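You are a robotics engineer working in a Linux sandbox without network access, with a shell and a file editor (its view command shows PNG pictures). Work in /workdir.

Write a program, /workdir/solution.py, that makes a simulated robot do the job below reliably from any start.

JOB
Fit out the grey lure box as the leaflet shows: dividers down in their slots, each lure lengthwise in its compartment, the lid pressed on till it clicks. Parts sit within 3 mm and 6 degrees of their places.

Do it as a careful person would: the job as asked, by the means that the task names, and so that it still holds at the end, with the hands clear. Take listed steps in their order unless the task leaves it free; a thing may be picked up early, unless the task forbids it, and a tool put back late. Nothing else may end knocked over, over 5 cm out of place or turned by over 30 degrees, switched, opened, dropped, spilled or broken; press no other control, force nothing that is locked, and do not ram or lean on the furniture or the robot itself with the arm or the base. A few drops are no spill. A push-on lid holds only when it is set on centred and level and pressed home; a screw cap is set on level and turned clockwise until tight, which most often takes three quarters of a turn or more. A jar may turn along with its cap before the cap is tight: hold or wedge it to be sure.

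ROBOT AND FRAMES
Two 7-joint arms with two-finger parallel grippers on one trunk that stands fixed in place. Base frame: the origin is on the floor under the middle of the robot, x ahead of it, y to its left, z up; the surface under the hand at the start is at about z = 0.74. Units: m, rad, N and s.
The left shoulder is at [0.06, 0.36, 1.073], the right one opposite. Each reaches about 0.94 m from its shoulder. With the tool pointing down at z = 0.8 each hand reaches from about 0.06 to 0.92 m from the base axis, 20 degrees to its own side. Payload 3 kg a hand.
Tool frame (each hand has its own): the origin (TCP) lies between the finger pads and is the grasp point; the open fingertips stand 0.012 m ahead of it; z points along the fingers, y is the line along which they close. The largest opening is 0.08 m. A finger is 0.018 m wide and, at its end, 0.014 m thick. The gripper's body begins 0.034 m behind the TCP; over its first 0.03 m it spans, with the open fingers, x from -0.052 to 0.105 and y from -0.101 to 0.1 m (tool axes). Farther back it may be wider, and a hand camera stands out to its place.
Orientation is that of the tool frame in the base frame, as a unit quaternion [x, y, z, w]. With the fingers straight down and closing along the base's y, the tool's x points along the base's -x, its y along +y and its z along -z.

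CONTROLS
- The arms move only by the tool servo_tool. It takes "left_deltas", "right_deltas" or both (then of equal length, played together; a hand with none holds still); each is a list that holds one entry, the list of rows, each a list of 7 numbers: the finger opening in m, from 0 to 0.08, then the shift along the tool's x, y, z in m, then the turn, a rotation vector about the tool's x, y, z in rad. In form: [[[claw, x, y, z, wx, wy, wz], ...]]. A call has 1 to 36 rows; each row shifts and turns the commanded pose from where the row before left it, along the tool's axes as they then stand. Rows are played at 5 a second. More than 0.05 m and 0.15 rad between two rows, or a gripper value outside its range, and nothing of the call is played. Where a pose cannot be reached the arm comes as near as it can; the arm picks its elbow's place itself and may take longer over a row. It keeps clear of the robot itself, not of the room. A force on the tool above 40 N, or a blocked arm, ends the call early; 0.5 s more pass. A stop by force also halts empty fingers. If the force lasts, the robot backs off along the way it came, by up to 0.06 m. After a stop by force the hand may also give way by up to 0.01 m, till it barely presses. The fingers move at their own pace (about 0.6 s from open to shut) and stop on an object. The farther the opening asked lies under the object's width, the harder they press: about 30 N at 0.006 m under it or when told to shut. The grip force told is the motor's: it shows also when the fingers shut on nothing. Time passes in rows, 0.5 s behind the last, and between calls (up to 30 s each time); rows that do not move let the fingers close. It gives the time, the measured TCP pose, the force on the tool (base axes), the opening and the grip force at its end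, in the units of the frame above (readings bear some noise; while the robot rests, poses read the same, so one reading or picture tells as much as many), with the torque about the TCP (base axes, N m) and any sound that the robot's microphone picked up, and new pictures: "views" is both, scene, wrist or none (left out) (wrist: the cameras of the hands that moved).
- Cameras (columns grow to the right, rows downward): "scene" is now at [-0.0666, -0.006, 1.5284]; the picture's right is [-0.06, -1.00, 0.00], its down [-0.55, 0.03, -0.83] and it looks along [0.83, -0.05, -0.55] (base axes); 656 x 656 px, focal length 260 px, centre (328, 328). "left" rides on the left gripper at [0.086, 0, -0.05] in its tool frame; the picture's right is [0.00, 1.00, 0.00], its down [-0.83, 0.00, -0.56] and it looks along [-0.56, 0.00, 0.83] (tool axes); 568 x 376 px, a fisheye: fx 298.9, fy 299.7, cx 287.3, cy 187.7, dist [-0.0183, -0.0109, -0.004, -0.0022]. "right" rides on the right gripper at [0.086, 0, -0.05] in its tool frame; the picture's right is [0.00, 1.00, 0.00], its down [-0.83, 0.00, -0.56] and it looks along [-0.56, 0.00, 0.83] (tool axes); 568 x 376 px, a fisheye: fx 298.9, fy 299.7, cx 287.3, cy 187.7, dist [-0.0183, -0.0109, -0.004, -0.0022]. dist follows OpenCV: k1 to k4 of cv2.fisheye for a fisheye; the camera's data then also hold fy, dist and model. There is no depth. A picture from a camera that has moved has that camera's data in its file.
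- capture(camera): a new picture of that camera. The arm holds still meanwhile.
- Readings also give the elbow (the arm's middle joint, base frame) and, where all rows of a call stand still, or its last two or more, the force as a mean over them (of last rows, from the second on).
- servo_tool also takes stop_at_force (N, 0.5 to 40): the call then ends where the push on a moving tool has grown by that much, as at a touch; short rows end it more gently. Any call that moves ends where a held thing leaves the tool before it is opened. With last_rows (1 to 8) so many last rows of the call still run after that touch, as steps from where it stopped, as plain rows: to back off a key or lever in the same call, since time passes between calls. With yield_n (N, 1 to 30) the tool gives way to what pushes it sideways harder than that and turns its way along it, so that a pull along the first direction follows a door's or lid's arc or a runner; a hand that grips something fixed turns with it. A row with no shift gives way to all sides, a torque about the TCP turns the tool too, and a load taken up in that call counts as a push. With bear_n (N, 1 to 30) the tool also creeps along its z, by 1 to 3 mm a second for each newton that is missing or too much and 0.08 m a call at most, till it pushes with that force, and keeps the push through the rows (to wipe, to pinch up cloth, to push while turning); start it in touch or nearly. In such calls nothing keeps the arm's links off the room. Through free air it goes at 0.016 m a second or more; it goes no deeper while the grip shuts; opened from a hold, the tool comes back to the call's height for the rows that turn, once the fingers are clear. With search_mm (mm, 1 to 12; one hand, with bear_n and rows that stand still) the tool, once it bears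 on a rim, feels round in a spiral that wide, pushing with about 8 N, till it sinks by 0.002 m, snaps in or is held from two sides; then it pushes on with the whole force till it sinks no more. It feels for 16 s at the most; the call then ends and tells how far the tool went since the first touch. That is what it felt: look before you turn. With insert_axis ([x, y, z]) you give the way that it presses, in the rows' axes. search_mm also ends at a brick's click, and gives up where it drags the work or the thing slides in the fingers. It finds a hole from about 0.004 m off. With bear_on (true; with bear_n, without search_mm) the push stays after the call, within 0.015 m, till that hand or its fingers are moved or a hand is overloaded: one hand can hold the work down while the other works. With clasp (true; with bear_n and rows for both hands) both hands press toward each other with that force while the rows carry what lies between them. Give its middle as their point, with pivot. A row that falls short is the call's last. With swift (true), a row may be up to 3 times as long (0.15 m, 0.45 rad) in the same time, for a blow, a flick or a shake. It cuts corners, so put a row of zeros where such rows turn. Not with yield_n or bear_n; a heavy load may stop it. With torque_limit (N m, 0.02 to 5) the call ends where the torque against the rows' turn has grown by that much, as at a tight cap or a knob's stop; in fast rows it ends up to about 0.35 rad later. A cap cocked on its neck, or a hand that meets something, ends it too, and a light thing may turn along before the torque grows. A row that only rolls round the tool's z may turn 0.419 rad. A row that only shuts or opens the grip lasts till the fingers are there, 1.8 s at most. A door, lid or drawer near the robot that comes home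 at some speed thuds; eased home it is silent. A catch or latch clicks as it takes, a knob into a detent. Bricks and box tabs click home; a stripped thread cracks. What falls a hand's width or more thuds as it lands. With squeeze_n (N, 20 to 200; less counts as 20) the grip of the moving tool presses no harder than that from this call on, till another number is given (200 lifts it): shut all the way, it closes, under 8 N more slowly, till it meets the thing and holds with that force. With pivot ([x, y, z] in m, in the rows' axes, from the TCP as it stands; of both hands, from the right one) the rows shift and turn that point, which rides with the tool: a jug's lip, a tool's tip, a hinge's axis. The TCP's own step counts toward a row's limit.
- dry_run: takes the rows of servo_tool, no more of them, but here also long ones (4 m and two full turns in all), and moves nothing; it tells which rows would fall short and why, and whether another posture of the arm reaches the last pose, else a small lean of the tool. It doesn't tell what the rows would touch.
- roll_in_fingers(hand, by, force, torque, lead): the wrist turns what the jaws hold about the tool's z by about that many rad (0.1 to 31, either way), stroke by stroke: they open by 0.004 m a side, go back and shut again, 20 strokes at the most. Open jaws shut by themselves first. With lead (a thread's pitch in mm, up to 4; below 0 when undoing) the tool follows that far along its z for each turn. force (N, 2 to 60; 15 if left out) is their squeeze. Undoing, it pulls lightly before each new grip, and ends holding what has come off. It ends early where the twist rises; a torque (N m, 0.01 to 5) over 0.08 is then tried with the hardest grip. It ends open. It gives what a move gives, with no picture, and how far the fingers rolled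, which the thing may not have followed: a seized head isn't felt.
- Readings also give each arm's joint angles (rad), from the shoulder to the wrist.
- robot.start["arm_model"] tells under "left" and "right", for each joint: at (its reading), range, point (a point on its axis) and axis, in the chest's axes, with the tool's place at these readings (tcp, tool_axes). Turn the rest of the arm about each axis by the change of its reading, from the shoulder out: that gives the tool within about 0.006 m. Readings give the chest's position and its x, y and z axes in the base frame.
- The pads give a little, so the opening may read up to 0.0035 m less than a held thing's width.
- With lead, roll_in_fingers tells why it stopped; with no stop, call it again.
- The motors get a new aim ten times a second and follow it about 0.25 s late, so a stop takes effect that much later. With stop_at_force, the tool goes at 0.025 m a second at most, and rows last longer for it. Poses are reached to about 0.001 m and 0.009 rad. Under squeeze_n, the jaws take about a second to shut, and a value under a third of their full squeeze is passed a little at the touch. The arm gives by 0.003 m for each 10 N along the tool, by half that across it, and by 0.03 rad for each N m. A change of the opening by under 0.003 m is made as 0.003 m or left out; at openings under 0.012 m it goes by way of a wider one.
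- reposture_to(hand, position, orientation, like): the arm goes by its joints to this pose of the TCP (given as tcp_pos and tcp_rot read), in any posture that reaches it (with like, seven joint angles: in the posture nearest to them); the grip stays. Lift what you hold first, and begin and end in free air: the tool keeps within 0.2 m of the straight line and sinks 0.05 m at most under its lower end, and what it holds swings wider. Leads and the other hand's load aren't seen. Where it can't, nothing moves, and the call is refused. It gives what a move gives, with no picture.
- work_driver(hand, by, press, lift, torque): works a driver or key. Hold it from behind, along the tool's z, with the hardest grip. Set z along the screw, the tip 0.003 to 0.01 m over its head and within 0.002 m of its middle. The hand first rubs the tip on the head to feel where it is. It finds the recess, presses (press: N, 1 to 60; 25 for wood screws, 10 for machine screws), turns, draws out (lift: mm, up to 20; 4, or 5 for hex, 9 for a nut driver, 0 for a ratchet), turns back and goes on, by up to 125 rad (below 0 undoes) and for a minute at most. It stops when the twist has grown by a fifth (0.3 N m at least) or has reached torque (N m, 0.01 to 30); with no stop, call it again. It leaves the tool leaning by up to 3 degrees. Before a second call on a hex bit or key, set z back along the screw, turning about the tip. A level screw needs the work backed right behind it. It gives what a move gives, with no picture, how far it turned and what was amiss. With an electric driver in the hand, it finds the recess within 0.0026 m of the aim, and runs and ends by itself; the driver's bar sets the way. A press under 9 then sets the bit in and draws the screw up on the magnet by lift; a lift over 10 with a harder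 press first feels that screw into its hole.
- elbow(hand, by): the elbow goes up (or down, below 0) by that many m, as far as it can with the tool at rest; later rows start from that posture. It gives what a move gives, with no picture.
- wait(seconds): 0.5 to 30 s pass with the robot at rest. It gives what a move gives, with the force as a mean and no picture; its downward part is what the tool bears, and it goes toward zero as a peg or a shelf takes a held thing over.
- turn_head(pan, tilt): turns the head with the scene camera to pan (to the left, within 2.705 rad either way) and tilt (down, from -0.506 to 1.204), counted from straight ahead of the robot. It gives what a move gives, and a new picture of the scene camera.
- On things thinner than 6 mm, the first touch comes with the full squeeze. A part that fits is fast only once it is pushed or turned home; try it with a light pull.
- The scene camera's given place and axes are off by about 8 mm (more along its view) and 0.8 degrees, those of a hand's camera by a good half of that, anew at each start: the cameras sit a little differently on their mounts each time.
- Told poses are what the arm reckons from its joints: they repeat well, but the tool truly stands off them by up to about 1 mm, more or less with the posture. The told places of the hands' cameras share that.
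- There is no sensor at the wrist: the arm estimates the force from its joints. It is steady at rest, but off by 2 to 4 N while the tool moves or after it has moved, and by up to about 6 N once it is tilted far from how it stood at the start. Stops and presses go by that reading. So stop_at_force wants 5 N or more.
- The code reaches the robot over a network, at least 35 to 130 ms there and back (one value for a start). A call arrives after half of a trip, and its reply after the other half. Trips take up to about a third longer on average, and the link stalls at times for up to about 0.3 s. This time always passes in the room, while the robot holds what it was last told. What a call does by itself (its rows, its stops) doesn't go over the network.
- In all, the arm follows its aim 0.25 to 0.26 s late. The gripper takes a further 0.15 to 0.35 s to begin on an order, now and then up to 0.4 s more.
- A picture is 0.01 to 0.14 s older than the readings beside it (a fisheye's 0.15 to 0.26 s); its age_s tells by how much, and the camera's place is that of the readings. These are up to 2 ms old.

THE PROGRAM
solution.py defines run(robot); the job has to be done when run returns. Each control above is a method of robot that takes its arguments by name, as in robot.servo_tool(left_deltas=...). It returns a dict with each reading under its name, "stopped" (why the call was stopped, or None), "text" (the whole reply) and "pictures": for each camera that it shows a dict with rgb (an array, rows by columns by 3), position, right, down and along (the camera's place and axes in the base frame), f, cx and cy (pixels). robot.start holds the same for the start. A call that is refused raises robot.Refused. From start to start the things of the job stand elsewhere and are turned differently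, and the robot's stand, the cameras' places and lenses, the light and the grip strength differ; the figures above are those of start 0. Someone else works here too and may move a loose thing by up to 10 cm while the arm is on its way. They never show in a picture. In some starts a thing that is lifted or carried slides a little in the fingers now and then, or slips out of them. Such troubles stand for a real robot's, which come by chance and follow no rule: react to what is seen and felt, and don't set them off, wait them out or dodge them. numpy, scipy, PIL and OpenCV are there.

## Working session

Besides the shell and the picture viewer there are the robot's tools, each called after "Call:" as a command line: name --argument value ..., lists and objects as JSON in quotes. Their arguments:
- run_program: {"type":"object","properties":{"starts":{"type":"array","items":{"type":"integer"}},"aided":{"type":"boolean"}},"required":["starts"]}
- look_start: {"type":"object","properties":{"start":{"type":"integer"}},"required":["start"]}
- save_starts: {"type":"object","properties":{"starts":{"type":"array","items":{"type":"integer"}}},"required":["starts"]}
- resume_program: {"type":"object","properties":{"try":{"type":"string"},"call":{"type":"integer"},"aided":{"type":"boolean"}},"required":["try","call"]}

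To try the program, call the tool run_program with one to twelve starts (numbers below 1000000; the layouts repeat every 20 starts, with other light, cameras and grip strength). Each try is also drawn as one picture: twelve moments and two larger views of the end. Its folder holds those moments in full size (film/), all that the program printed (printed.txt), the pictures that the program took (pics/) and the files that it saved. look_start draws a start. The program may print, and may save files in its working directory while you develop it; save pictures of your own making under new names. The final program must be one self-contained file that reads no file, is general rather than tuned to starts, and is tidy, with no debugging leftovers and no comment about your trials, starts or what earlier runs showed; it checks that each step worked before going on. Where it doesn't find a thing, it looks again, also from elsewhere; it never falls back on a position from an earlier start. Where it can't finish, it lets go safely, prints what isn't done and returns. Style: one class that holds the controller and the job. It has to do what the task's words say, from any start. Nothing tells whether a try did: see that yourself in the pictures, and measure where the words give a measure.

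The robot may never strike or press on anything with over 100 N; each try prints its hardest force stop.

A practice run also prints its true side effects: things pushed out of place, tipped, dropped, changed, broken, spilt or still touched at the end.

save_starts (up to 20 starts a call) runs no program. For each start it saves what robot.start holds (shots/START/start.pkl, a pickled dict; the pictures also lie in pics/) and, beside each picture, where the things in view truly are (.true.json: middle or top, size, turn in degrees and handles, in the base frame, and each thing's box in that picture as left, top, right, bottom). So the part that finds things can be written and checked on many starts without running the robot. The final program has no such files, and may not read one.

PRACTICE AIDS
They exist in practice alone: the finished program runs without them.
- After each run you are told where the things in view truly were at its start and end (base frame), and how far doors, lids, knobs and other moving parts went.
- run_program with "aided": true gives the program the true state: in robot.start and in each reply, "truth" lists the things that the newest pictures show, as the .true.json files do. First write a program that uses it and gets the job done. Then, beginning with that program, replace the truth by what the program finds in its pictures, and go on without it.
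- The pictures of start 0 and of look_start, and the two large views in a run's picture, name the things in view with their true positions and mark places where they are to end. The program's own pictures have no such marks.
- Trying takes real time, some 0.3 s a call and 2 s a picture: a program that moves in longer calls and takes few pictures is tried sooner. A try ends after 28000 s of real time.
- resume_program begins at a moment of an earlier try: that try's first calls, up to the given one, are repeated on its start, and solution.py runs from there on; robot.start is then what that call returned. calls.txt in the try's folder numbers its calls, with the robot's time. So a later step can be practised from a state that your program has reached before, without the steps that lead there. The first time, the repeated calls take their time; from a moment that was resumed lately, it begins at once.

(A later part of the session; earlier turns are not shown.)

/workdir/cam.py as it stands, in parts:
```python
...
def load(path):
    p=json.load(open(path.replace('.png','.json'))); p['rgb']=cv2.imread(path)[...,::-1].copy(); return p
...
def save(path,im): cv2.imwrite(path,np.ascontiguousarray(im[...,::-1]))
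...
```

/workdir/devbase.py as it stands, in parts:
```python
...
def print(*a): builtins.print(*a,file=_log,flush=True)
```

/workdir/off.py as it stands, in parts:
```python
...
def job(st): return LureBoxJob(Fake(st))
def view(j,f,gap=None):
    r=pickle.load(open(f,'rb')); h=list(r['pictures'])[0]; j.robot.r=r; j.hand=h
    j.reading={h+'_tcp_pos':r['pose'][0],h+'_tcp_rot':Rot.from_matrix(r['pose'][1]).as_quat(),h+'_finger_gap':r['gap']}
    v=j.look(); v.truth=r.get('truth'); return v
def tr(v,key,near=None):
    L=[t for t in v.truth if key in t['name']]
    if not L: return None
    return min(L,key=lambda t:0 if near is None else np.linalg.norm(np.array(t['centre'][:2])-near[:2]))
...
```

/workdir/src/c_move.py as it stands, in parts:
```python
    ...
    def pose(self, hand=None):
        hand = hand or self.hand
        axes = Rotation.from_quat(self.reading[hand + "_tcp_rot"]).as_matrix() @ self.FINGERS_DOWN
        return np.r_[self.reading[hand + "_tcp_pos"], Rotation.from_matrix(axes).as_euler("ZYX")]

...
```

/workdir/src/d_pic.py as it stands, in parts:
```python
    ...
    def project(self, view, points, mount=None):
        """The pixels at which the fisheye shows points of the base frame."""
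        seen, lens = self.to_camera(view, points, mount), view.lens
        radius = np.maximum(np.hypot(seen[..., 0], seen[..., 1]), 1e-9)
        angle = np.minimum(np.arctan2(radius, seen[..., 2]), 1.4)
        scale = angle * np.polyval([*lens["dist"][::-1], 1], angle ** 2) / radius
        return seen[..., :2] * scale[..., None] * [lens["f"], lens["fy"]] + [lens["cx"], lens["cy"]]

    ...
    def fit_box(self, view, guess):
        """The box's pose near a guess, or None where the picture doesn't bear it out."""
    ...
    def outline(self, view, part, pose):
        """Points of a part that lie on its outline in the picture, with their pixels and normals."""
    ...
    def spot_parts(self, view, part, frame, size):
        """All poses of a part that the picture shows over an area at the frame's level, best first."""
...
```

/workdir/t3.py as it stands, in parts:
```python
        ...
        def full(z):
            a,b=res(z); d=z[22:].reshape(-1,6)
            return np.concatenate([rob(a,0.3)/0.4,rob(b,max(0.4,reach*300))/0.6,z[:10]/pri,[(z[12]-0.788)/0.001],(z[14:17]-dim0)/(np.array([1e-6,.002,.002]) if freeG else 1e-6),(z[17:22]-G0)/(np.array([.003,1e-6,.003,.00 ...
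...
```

```bash
cd /workdir && cat >> off.py <<'E'
def cached(s):
    j=job(s); j.mount,j.balance,j.box=pickle.load(open('/workdir/cal.pkl','rb'))[s]; return j
def overlay(j,v,part,pose,half=70,zoom=3,extra=None):
    im=np.clip(v.rgb,0,255).astype(np.uint8); c=j.project(v,pose[None,:3])[0]
    M=np.array([[zoom,0,zoom*(half-c[0])],[0,zoom,zoom*(half-c[1])]]); im=cv2.warpAffine(im,M,(2*half*zoom,)*2,flags=cv2.INTER_CUBIC)
    _,px,_=j.outline(v,part,pose)
    for p in px@M[:,:2].T+M[:,2]: cv2.circle(im,(int(round(p[0])),int(round(p[1]))),1,(0,255,255),-1)
    return im
def sheet(ims,n,path):
    ims=ims+[np.zeros_like(ims[0])]*(-len(ims)%n); save(path,np.vstack([np.hstack(ims[i:i+n]) for i in range(0,len(ims),n)]))
E
cat > t10.py <<'E'
from off import *
import os
ims=[]
for s in (0,5,10):
    j=cached(s)
    v=view(j,f'runs/006_start{s}/full.pkl'); box=j.fit_box(v,j.box); print(s,'box',None if box is None else (box-j.box)*[1000,1000,1000,57.3],j.dbg)
    for n in j.LURES:
        t=tr(v,n); part=j.parts[n]
        F=j.spot_parts(v,part,box-[0,0,j.BOX_DEPTH,0],(0.16,0.24))
        print(s,n,[(round(float(sh),2),np.round((p[:3]-t['centre'])*1000,1).tolist(),round(float(np.degrees(p[3])),1),round(float(c),2)) for sh,p,c in F],t['yaw'],t['foot_top_z'])
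        if F: ims.append(overlay(j,v,part,F[0][1],half=75,zoom=2))
    save(f'v/full{s}.png',cv2.resize(np.clip(v.rgb,0,255).astype(np.uint8),None,fx=2,fy=2,interpolation=cv2.INTER_CUBIC))
sheet(ims,7,'v/o.png')
E
python3 t10.py
```

```text
0 box [-0.33 -0.98  0.52 -0.02] (np.int64(80), np.int64(80), np.int64(24))
0 green [(0.55, [-0.2, -0.7, 0.5], -90.6, 0.46)] -74.0 [0.758, 0.774]
0 pink [(0.54, [0.7, 1.2, 1.0], -88.8, 0.76)] -88.0 [0.758, 0.777]
0 red [(0.86, [-1.1, -0.1, 0.5], -91.0, 0.79)] -80.0 [0.758, 0.776]
0 black [(0.27, [101.6, 20.6, 0.5], 208.5, 0.13)] -80.0 [0.758, 0.776]
0 purple [(0.65, [-0.3, -1.9, 1.0], -90.4, 0.66)] -74.0 [0.758, 0.775]
0 blue [(0.67, [0.4, -1.8, 0.5], -89.7, 0.62)] -74.0 [0.758, 0.774]
0 yellow [(0.72, [-1.5, -1.2, 0.5], -85.1, 0.78)] 93.0 [0.758, 0.776]
5 box [ 0.19 -0.44  0.49  0.34] (np.int64(80), np.int64(80), np.int64(24))
5 green [(0.61, [-0.5, -1.3, 0.5], -90.5, 0.56)] -86.0 [0.758, 0.774]
5 pink [(0.54, [0.2, 0.3, 1.0], -88.3, 0.73)] -90.0 [0.758, 0.777]
5 red [(0.85, [-1.4, 0.4, 0.5], -90.4, 0.79)] -87.0 [0.758, 0.776]
5 black [(0.36, [102.7, -33.5, 0.5], 202.0, 0.4), (0.36, [-5.9, -11.9, 0.5], 63.2, 0.2), (0.35, [-13.8, 61.1, 0.5], -80.6, 0.42)] -87.0 [0.758, 0.776]
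5 purple [(0.63, [-0.2, -2.2, 1.0], -90.0, 0.65)] -86.0 [0.758, 0.775]
5 blue [(0.68, [0.1, -2.0, 0.5], -89.7, 0.62)] -86.0 [0.758, 0.774]
5 yellow [] -169.0 [0.754, 0.772]
10 box [ 0.48 -1.19  0.48  0.39] (np.int64(80), np.int64(80), np.int64(24))
10 green [(0.59, [0.2, -0.0, 0.5], -89.3, 0.59)] -74.0 [0.758, 0.774]
10 pink [(0.57, [1.1, -0.9, 1.0], -86.2, 0.71)] -86.0 [0.758, 0.777]
10 red [(0.87, [-1.1, -0.2, 0.5], -91.3, 0.75)] -80.0 [0.758, 0.776]
10 black [(0.27, [-1.5, -9.3, 0.5], 227.2, 0.22), (0.22, [1.2, 161.5, 0.5], 220.2, 0.16), (0.22, [101.8, 12.0, 0.5], 30.8, 0.09), (0.19, [3.3, 66.5, 0.5], 216.5, 0.1), (0.17, [51.8, 8.1, 0.5], 212.0, 0.12)] -79.0 [0.758, 0.776]
10 purple [(0.64, [0.6, -3.0, 1.0], -89.7, 0.65)] -73.0 [0.758, 0.775]
10 blue [(0.66, [1.2, -2.4, 0.5], -89.5, 0.61)] -74.0 [0.758, 0.774]
10 yellow [(0.73, [-0.6, -1.8, 0.5], -97.6, 0.77)] -23.0 [0.758, 0.776]
```

View /workdir/v/o.png

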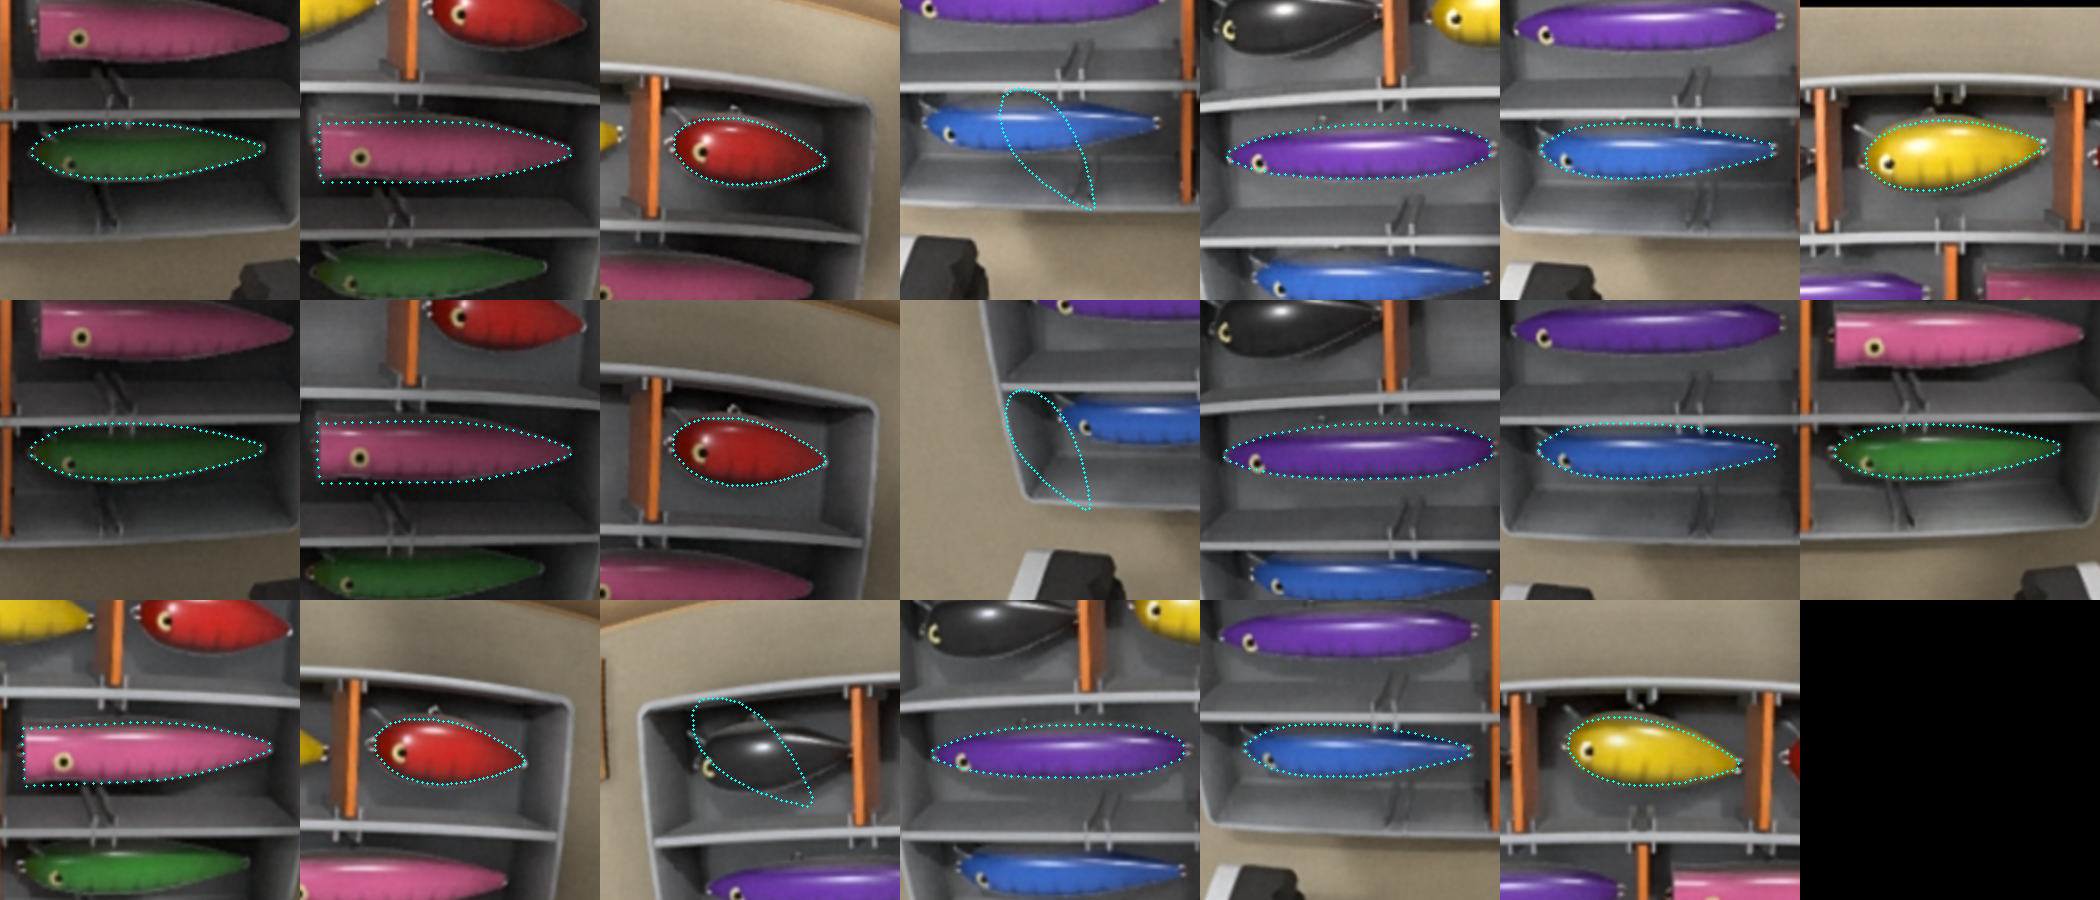

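```bash
cd /workdir && ls runs/015_start1 | head -50 | tr '\n' ' '; cat > t11.py <<'E'
from off import *
import os
ims=[]
for s in (0,1,2,5,10,14):
    j=cached(s)
    for f in ('black0_done','full'):
        v=view(j,f'runs/006_start{s}/{f}.pkl'); t=tr(v,'black')
        if t is None: continue
        c=j.project(v,np.array([t['centre']]))[0]; zoom=3; half=58
        M=np.array([[zoom,0,zoom*(half-c[0])],[0,zoom,zoom*(half-c[1])]]); im=cv2.warpAffine(v.rgb,M,(2*half*zoom,)*2,flags=cv2.INTER_CUBIC)
        ims.append(np.clip(im*2.2,0,255).astype(np.uint8))
sheet(ims,4,'v/o.png')
E
python3 t11.py
```

```text
calls.txt film film.png log.txt pics printed.txt s1.pkl s10.pkl s11.pkl s12.pkl s13.pkl s14.pkl s15.pkl s16.pkl s17.pkl s18.pkl s19.pkl s2.pkl s20.pkl s21.pkl s22.pkl s3.pkl s4.pkl s5.pkl s6.pkl s7.pkl s8.pkl s9.pkl solution.py 
```

View /workdir/v/o.png

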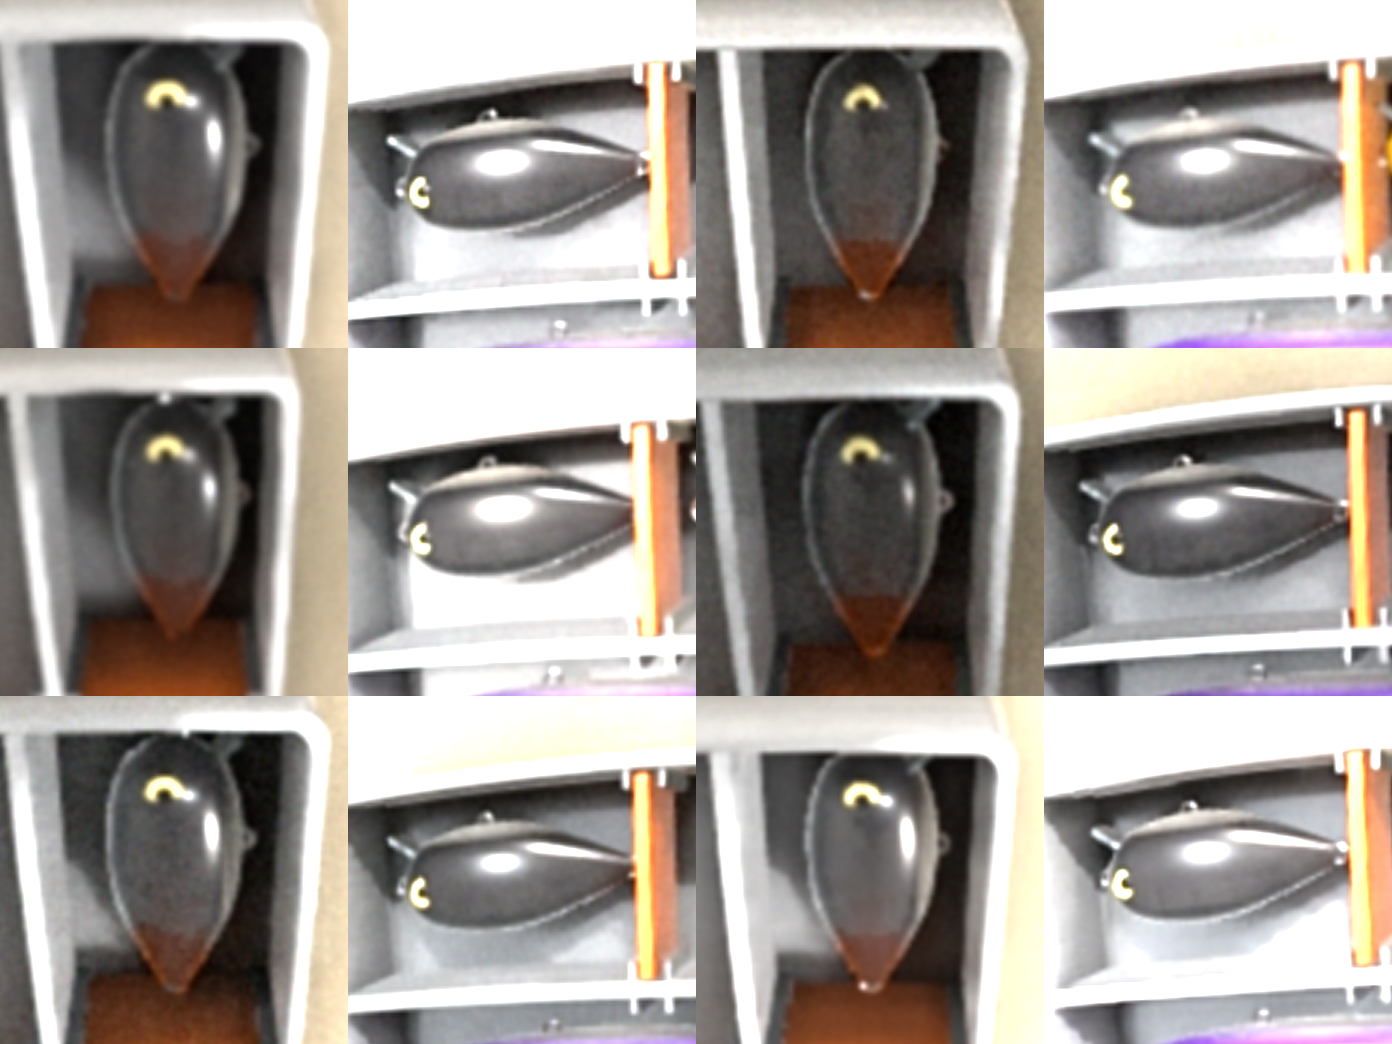

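```bash
cd /workdir && cat > t12.py <<'E'
from off import *
j=cached(0); ims=[]
for f in ('div1_above','div1_shut','div1_held','div1_over','div3_over','lid_far','lid_above','lid_shut','lid_over'):
    v=view(j,f'runs/006_start0/{f}.pkl'); ims.append(np.clip(v.rgb*(0.6+0.4*v.open[...,None]),0,255).astype(np.uint8))
sheet(ims,3,'v/o.png')
E
python3 t12.py; grep -n "REL div\|REL lid\|snap" runs/006_start*/printed.txt | cut -c1-170 | grep -v "above\|done" | head -100
```

```text
runs/006_start0/printed.txt:16:REL div0_shut [ 0.3 -0.2 12.9] -90.0 0 box [ -67. -165.  772.] gap 0.002
runs/006_start0/printed.txt:18:REL div0_held [ 0.4  0.3 13.7] -90.0 0 box [ -67. -165.  816.] gap 0.002
runs/006_start0/printed.txt:20:REL div0_over [ 0.1 -0.1 13.7] -90.0 0 box [ 45.   0. 806.] gap 0.002
runs/006_start0/printed.txt:27:REL div1_shut [-0.7  0.6 13.4] -90.0 3 box [ -67. -207.  772.] gap 0.0016
runs/006_start0/printed.txt:29:REL div1_held [-1.1  0.5 14.2] -90.0 3 box [ -67. -207.  816.] gap 0.0016
runs/006_start0/printed.txt:31:REL div1_over [-1.3  0.4 14. ] -90.0 2 box [  1.   0. 806.] gap 0.0016
runs/006_start0/printed.txt:38:REL div2_shut [-0.9 -0.1 13.5] -90.0 0 box [ -67. -249.  772.] gap 0.002
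runs/006_start0/printed.txt:40:REL div2_held [-1.2 -0.3 13.7] -90.0 0 box [ -67. -250.  817.] gap 0.002
runs/006_start0/printed.txt:42:REL div2_over [-1.1  0.8 14.5] -90.0 0 box [-44.  35. 805.] gap 0.002
runs/006_start0/printed.txt:49:REL div3_shut [-0.4  0.1 12.9] -90.0 1 box [ -67. -291.  772.] gap 0.002
runs/006_start0/printed.txt:51:REL div3_held [-0.4 -0.2 13.4] -90.0 0 box [ -67. -292.  817.] gap 0.002
runs/006_start0/printed.txt:53:REL div3_over [-1.1  0.5 13.9] -90.0 0 box [-44. -36. 806.] gap 0.002
runs/006_start0/printed.txt:133:REL lid_shut [ 0.4 -0.1 11.4] 61.0 0 box [  0. 273. 767.] gap 0.0137
runs/006_start0/printed.txt:135:REL lid_held [ 0.1  0.  11.5] 61.0 0 box [  0. 273. 818.] gap 0.0137
runs/006_start0/printed.txt:138:REL lid_over [ 0.2  0.2 11.8] 90.0 0 box [  0.   0. 808.] gap 0.0137
runs/006_start0/printed.txt:140:l [ 0.625 -0.05   0.785] err [ 0.3 -0.8 20.7] [ 0.  -0.3 -0.2] F [0.6, 0.3, -0.5] gap 0.0137 30.2 stopped in row 10 (left hand): the force
runs/006_start1/printed.txt:16:REL div0_shut [ 0.  -0.3 13.7] -90.0 0 box [ -67. -165.  771.] gap 0.0019
runs/006_start1/printed.txt:18:REL div0_held [ 0.1 -0.3 12.4] -90.0 0 box [ -67. -165.  817.] gap 0.0019
runs/006_start1/printed.txt:20:REL div0_over [-0.1 -0.8 13.5] -90.0 0 box [ 44.   0. 806.] gap 0.0019
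runs/006_start1/printed.txt:27:REL div1_shut [-0.4 -0.  13.4] -90.0 0 box [ -67. -207.  771.] gap 0.0019
runs/006_start1/printed.txt:29:REL div1_held [-0.8 -0.2 13.2] -90.0 0 box [ -67. -207.  816.] gap 0.0019
runs/006_start1/printed.txt:31:REL div1_over [-0.3 -0.4 13.4] -90.0 0 box [  0.   0. 806.] gap 0.0019
runs/006_start1/printed.txt:38:REL div2_shut [-0.5  0.3 12.2] -90.0 0 box [ -67. -249.  772.] gap 0.0022
runs/006_start1/printed.txt:40:REL div2_held [-0.5 -0.  12.5] -90.0 0 box [ -67. -249.  817.] gap 0.0019
runs/006_start1/printed.txt:42:REL div2_over [-0.7 -0.5 13. ] -90.0 0 box [-44.  35. 807.] gap 0.0019
runs/006_start1/printed.txt:49:REL div3_shut [ 0.5 -0.4 14.1] -90.0 1 box [ -67. -291.  772.] gap 0.0019
runs/006_start1/printed.txt:51:REL div3_held [ 0.3 -0.3 14.6] -90.0 1 box [ -67. -291.  817.] gap 0.0019
runs/006_start1/printed.txt:53:REL div3_over [-0.1  0.2 14.6] -90.0 1 box [-44. -35. 807.] gap 0.0019
runs/006_start1/printed.txt:133:REL lid_shut [-0.7  0.  11.6] 104.0 0 box [-20. 345. 767.] gap 0.0138
runs/006_start1/printed.txt:135:REL lid_held [-0.7  0.5 12. ] 104.0 0 box [-20. 345. 818.] gap 0.0138
runs/006_start1/printed.txt:138:REL lid_over [-0.4  0.2 11.7] 90.0 0 box [ -1.   0. 807.] gap 0.0138
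runs/006_start1/printed.txt:140:l [0.625 0.15  0.785] err [-0.4  0.6 20.5] [ 0.1 -0.1 -0.2] F [0.3, -0.3, -0.8] gap 0.0138 25.3 stopped in row 9 (left hand): the force on
runs/006_start10/printed.txt:16:REL div0_shut [ 0.3  0.7 13.5] -90.0 1 box [ -67. -164.  772.] gap 0.0021
runs/006_start10/printed.txt:18:REL div0_held [ 0.   0.4 14. ] -90.0 0 box [ -66. -164.  816.] gap 0.0021
runs/006_start10/printed.txt:20:REL div0_over [ 0.2  0.2 13.8] -90.0 0 box [ 45.   1. 806.] gap 0.0021
runs/006_start10/printed.txt:27:REL div1_shut [-0.8  0.9 12.4] -90.0 0 box [ -67. -206.  772.] gap 0.0021
runs/006_start10/printed.txt:29:REL div1_held [-0.8  0.6 13.2] -90.0 0 box [ -66. -206.  816.] gap 0.0021
runs/006_start10/printed.txt:31:REL div1_over [-0.6  0.  12.7] -90.0 0 box [  1.   0. 807.] gap 0.0021
runs/006_start10/printed.txt:38:REL div2_shut [-0.8  0.1 13.7] -90.0 0 box [ -67. -249.  771.] gap 0.0021
runs/006_start10/printed.txt:40:REL div2_held [-1.6  0.  13.5] -90.0 0 box [ -66. -249.  816.] gap 0.0021
runs/006_start10/printed.txt:42:REL div2_over [-0.9 -0.6 13.1] -90.0 0 box [-44.  34. 807.] gap 0.0021
runs/006_start10/printed.txt:49:REL div3_shut [-0.2  0.1 12.8] -90.0 1 box [ -67. -291.  772.] gap 0.0021
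runs/006_start10/printed.txt:51:REL div3_held [-0.2 -0.1 13.5] -90.0 0 box [ -67. -292.  816.] gap 0.0021
runs/006_start10/printed.txt:53:REL div3_over [-0.4 -0.7 13.4] -90.0 0 box [-44. -37. 806.] gap 0.0021
runs/006_start10/printed.txt:133:REL lid_shut [ 0.3 -0.4 12. ] 171.0 0 box [-19. 232. 767.] gap 0.0138
runs/006_start10/printed.txt:135:REL lid_held [-0.1 -0.4 11.7] 171.0 0 box [-19. 232. 818.] gap 0.0137
runs/006_start10/printed.txt:138:REL lid_over [-0.  -0.3 11.7] 90.0 1 box [  0.   1. 807.] gap 0.0137
runs/006_start10/printed.txt:140:l [0.425 0.1   0.785] err [ 0.7  0.5 18.4] [0.3 0.  0.2] F [2.5, -0.5, -1.4] gap 0.0137 22.2 stopped in row 10 (left hand): the force on 
runs/006_start14/printed.txt:16:REL div0_shut [-0.5 -0.2 13. ] -90.0 2 box [ -67. -165.  772.] gap 0.0017
runs/006_start14/printed.txt:18:REL div0_held [-0.2 -0.1 13. ] -90.0 2 box [ -67. -165.  817.] gap 0.0017
runs/006_start14/printed.txt:20:REL div0_over [-0.6 -0.6 12.9] -90.0 2 box [ 45.   0. 806.] gap 0.0017
runs/006_start14/printed.txt:27:REL div1_shut [-0.   0.4 15. ] -90.0 1 box [ -67. -207.  772.] gap 0.0017
runs/006_start14/printed.txt:29:REL div1_held [ 0.2  0.3 16. ] -90.0 0 box [ -67. -207.  816.] gap 0.0017
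runs/006_start14/printed.txt:31:REL div1_over [-0.   0.8 15.4] -90.0 0 box [  0.   1. 807.] gap 0.0017
runs/006_start14/printed.txt:38:REL div2_shut [ 0.1  0.9 13.2] -90.0 1 box [ -67. -249.  772.] gap 0.0021
runs/006_start14/printed.txt:40:REL div2_held [-0.2  0.5 13. ] -90.0 0 box [ -67. -249.  817.] gap 0.0021
runs/006_start14/printed.txt:42:REL div2_over [ 0.3  0.1 13.4] -90.0 0 box [-46.  35. 806.] gap 0.0021
runs/006_start14/printed.txt:49:REL div3_shut [ 0.2  0.8 12.8] -90.0 1 box [ -67. -291.  772.] gap 0.0021
runs/006_start14/printed.txt:51:REL div3_held [ 0.4  0.6 14. ] -90.0 0 box [ -67. -291.  816.] gap 0.0021
runs/006_start14/printed.txt:53:REL div3_over [ 0.2 -0.2 12.8] -90.0 0 box [-46. -36. 807.] gap 0.0021
runs/006_start14/printed.txt:137:REL lid_shut [ 0.   0.8 11.9] 99.0 0 box [-45. 246. 767.] gap 0.0137
runs/006_start14/printed.txt:139:REL lid_held [ 0.   0.2 11.3] 99.0 0 box [-46. 246. 819.] gap 0.0137
runs/006_start14/printed.txt:142:REL lid_over [ 0.5 -0.1 11.4] 90.0 0 box [ -1.   0. 808.] gap 0.0137
runs/006_start14/printed.txt:144:l [0.575 0.05  0.785] err [-0.6  0.  20.8] [0.2 0.  0.3] F [1.5, 0.3, 0.8] gap 0.0137 27.5 stopped in row 8 (left hand): the force on the
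runs/006_start2/printed.txt:16:REL div0_shut [ 0.   0.2 14. ] -90.0 0 box [ -67. -165.  771.] gap 0.002
runs/006_start2/printed.txt:18:REL div0_held [ 0.1  0.2 12.9] -90.0 0 box [ -67. -165.  817.] gap 0.002
runs/006_start2/printed.txt:20:REL div0_over [-0.1 -0.  13.5] -90.0 0 box [ 45.   0. 806.] gap 0.002
runs/006_start2/printed.txt:27:REL div1_shut [-0.4  0.3 12.8] -90.0 0 box [ -67. -207.  772.] gap 0.002
runs/006_start2/printed.txt:29:REL div1_held [-0.3  0.2 13.7] -90.0 0 box [ -67. -207.  816.] gap 0.002
runs/006_start2/printed.txt:31:REL div1_over [-0.4 -0.4 16.7] -90.0 0 box [  1.   0. 803.] gap 0.002
runs/006_start2/printed.txt:38:REL div2_shut [-0.2  0.4 13. ] -90.0 0 box [ -67. -249.  772.] gap 0.002
runs/006_start2/printed.txt:40:REL div2_held [-0.2  0.6 13.2] -90.0 0 box [ -67. -249.  817.] gap 0.002
runs/006_start2/printed.txt:42:REL div2_over [-0.5 -0.2 13.7] -90.0 0 box [-44.  34. 806.] gap 0.002
runs/006_start2/printed.txt:49:REL div3_shut [-0.9  0.4 13.1] -90.0 1 box [ -67. -291.  772.] gap 0.002
runs/006_start2/printed.txt:51:REL div3_held [-1.1 -0.1 13.4] -90.0 0 box [ -66. -292.  817.] gap 0.002
runs/006_start2/printed.txt:53:REL div3_over [-1.   0.8 13.8] -90.0 0 box [-44. -36. 806.] gap 0.002
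runs/006_start2/printed.txt:133:REL lid_shut [-0.7  0.2 12.6] -14.0 0 box [ -9. 240. 767.] gap 0.0139
runs/006_start2/printed.txt:135:REL lid_held [-1.1  0.1 12.4] -14.0 0 box [ -9. 240. 818.] gap 0.0139
runs/006_start2/printed.txt:138:REL lid_over [-0.2 -0.4 12.4] -90.0 0 box [ -1.  -1. 807.] gap 0.0139
runs/006_start2/printed.txt:140:l [0.475 0.    0.785] err [ 0.3 -0.3 21.4] [-0.2 -0.3  0.2] F [0.2, 0.0, 0.0] gap 0.0139 20.2 stopped in row 9 (left hand): the force on t
runs/006_start5/printed.txt:16:REL div0_shut [ 0.2  0.3 13.3] -90.0 0 box [ -67. -165.  772.] gap 0.0022
runs/006_start5/printed.txt:18:REL div0_held [ 0.1 -0.4 13.1] -90.0 0 box [ -67. -165.  817.] gap 0.0022
runs/006_start5/printed.txt:20:REL div0_over [ 0.5 -0.  13.3] -90.0 0 box [ 44.   0. 807.] gap 0.0022
runs/006_start5/printed.txt:27:REL div1_shut [-0.4  0.1 12.5] -90.0 0 box [ -67. -207.  772.] gap 0.0022
runs/006_start5/printed.txt:29:REL div1_held [-0.9 -0.4 12.9] -90.0 0 box [ -66. -207.  817.] gap 0.0022
runs/006_start5/printed.txt:31:REL div1_over [-1.1 -0.3 13. ] -90.0 0 box [  1.   0. 807.] gap 0.0022
runs/006_start5/printed.txt:38:REL div2_shut [-0.4 -0.4 12.7] -90.0 0 box [ -67. -249.  772.] gap 0.0022
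runs/006_start5/printed.txt:40:REL div2_held [-0.7 -0.3 13.6] -90.0 0 box [ -67. -249.  816.] gap 0.0022
runs/006_start5/printed.txt:42:REL div2_over [-0.9 -0.2 13.1] -90.0 0 box [-44.  35. 806.] gap 0.0022
runs/006_start5/printed.txt:49:REL div3_shut [ 1.5 -1.4 13.5] -90.0 1 box [ -67. -291.  772.] gap 0.0022
runs/006_start5/printed.txt:51:REL div3_held [ 2.  -1.1 14.3] -90.0 0 box [ -67. -291.  816.] gap 0.0022
runs/006_start5/printed.txt:53:REL div3_over [ 1.6 -0.8 14.4] -90.0 0 box [-43. -35. 806.] gap 0.0022
runs/006_start5/printed.txt:133:REL lid_shut [-1.   0.1 10.8] 114.0 0 box [-39. 313. 767.] gap 0.0138
runs/006_start5/printed.txt:135:REL lid_held [ 0.2  0.  11.3] 114.0 0 box [-40. 314. 818.] gap 0.0138
runs/006_start5/printed.txt:138:REL lid_over [-1.  -0.3 10.5] 90.0 0 box [  0.   0. 809.] gap 0.0138
runs/006_start5/printed.txt:140:l [0.475 0.15  0.785] err [ 0.6  0.3 18.5] [-0.2 -0.   0.2] F [1.4, -0.1, 0.6] gap 0.0138 22.1 stopped in row 8 (left hand): the force on 
```

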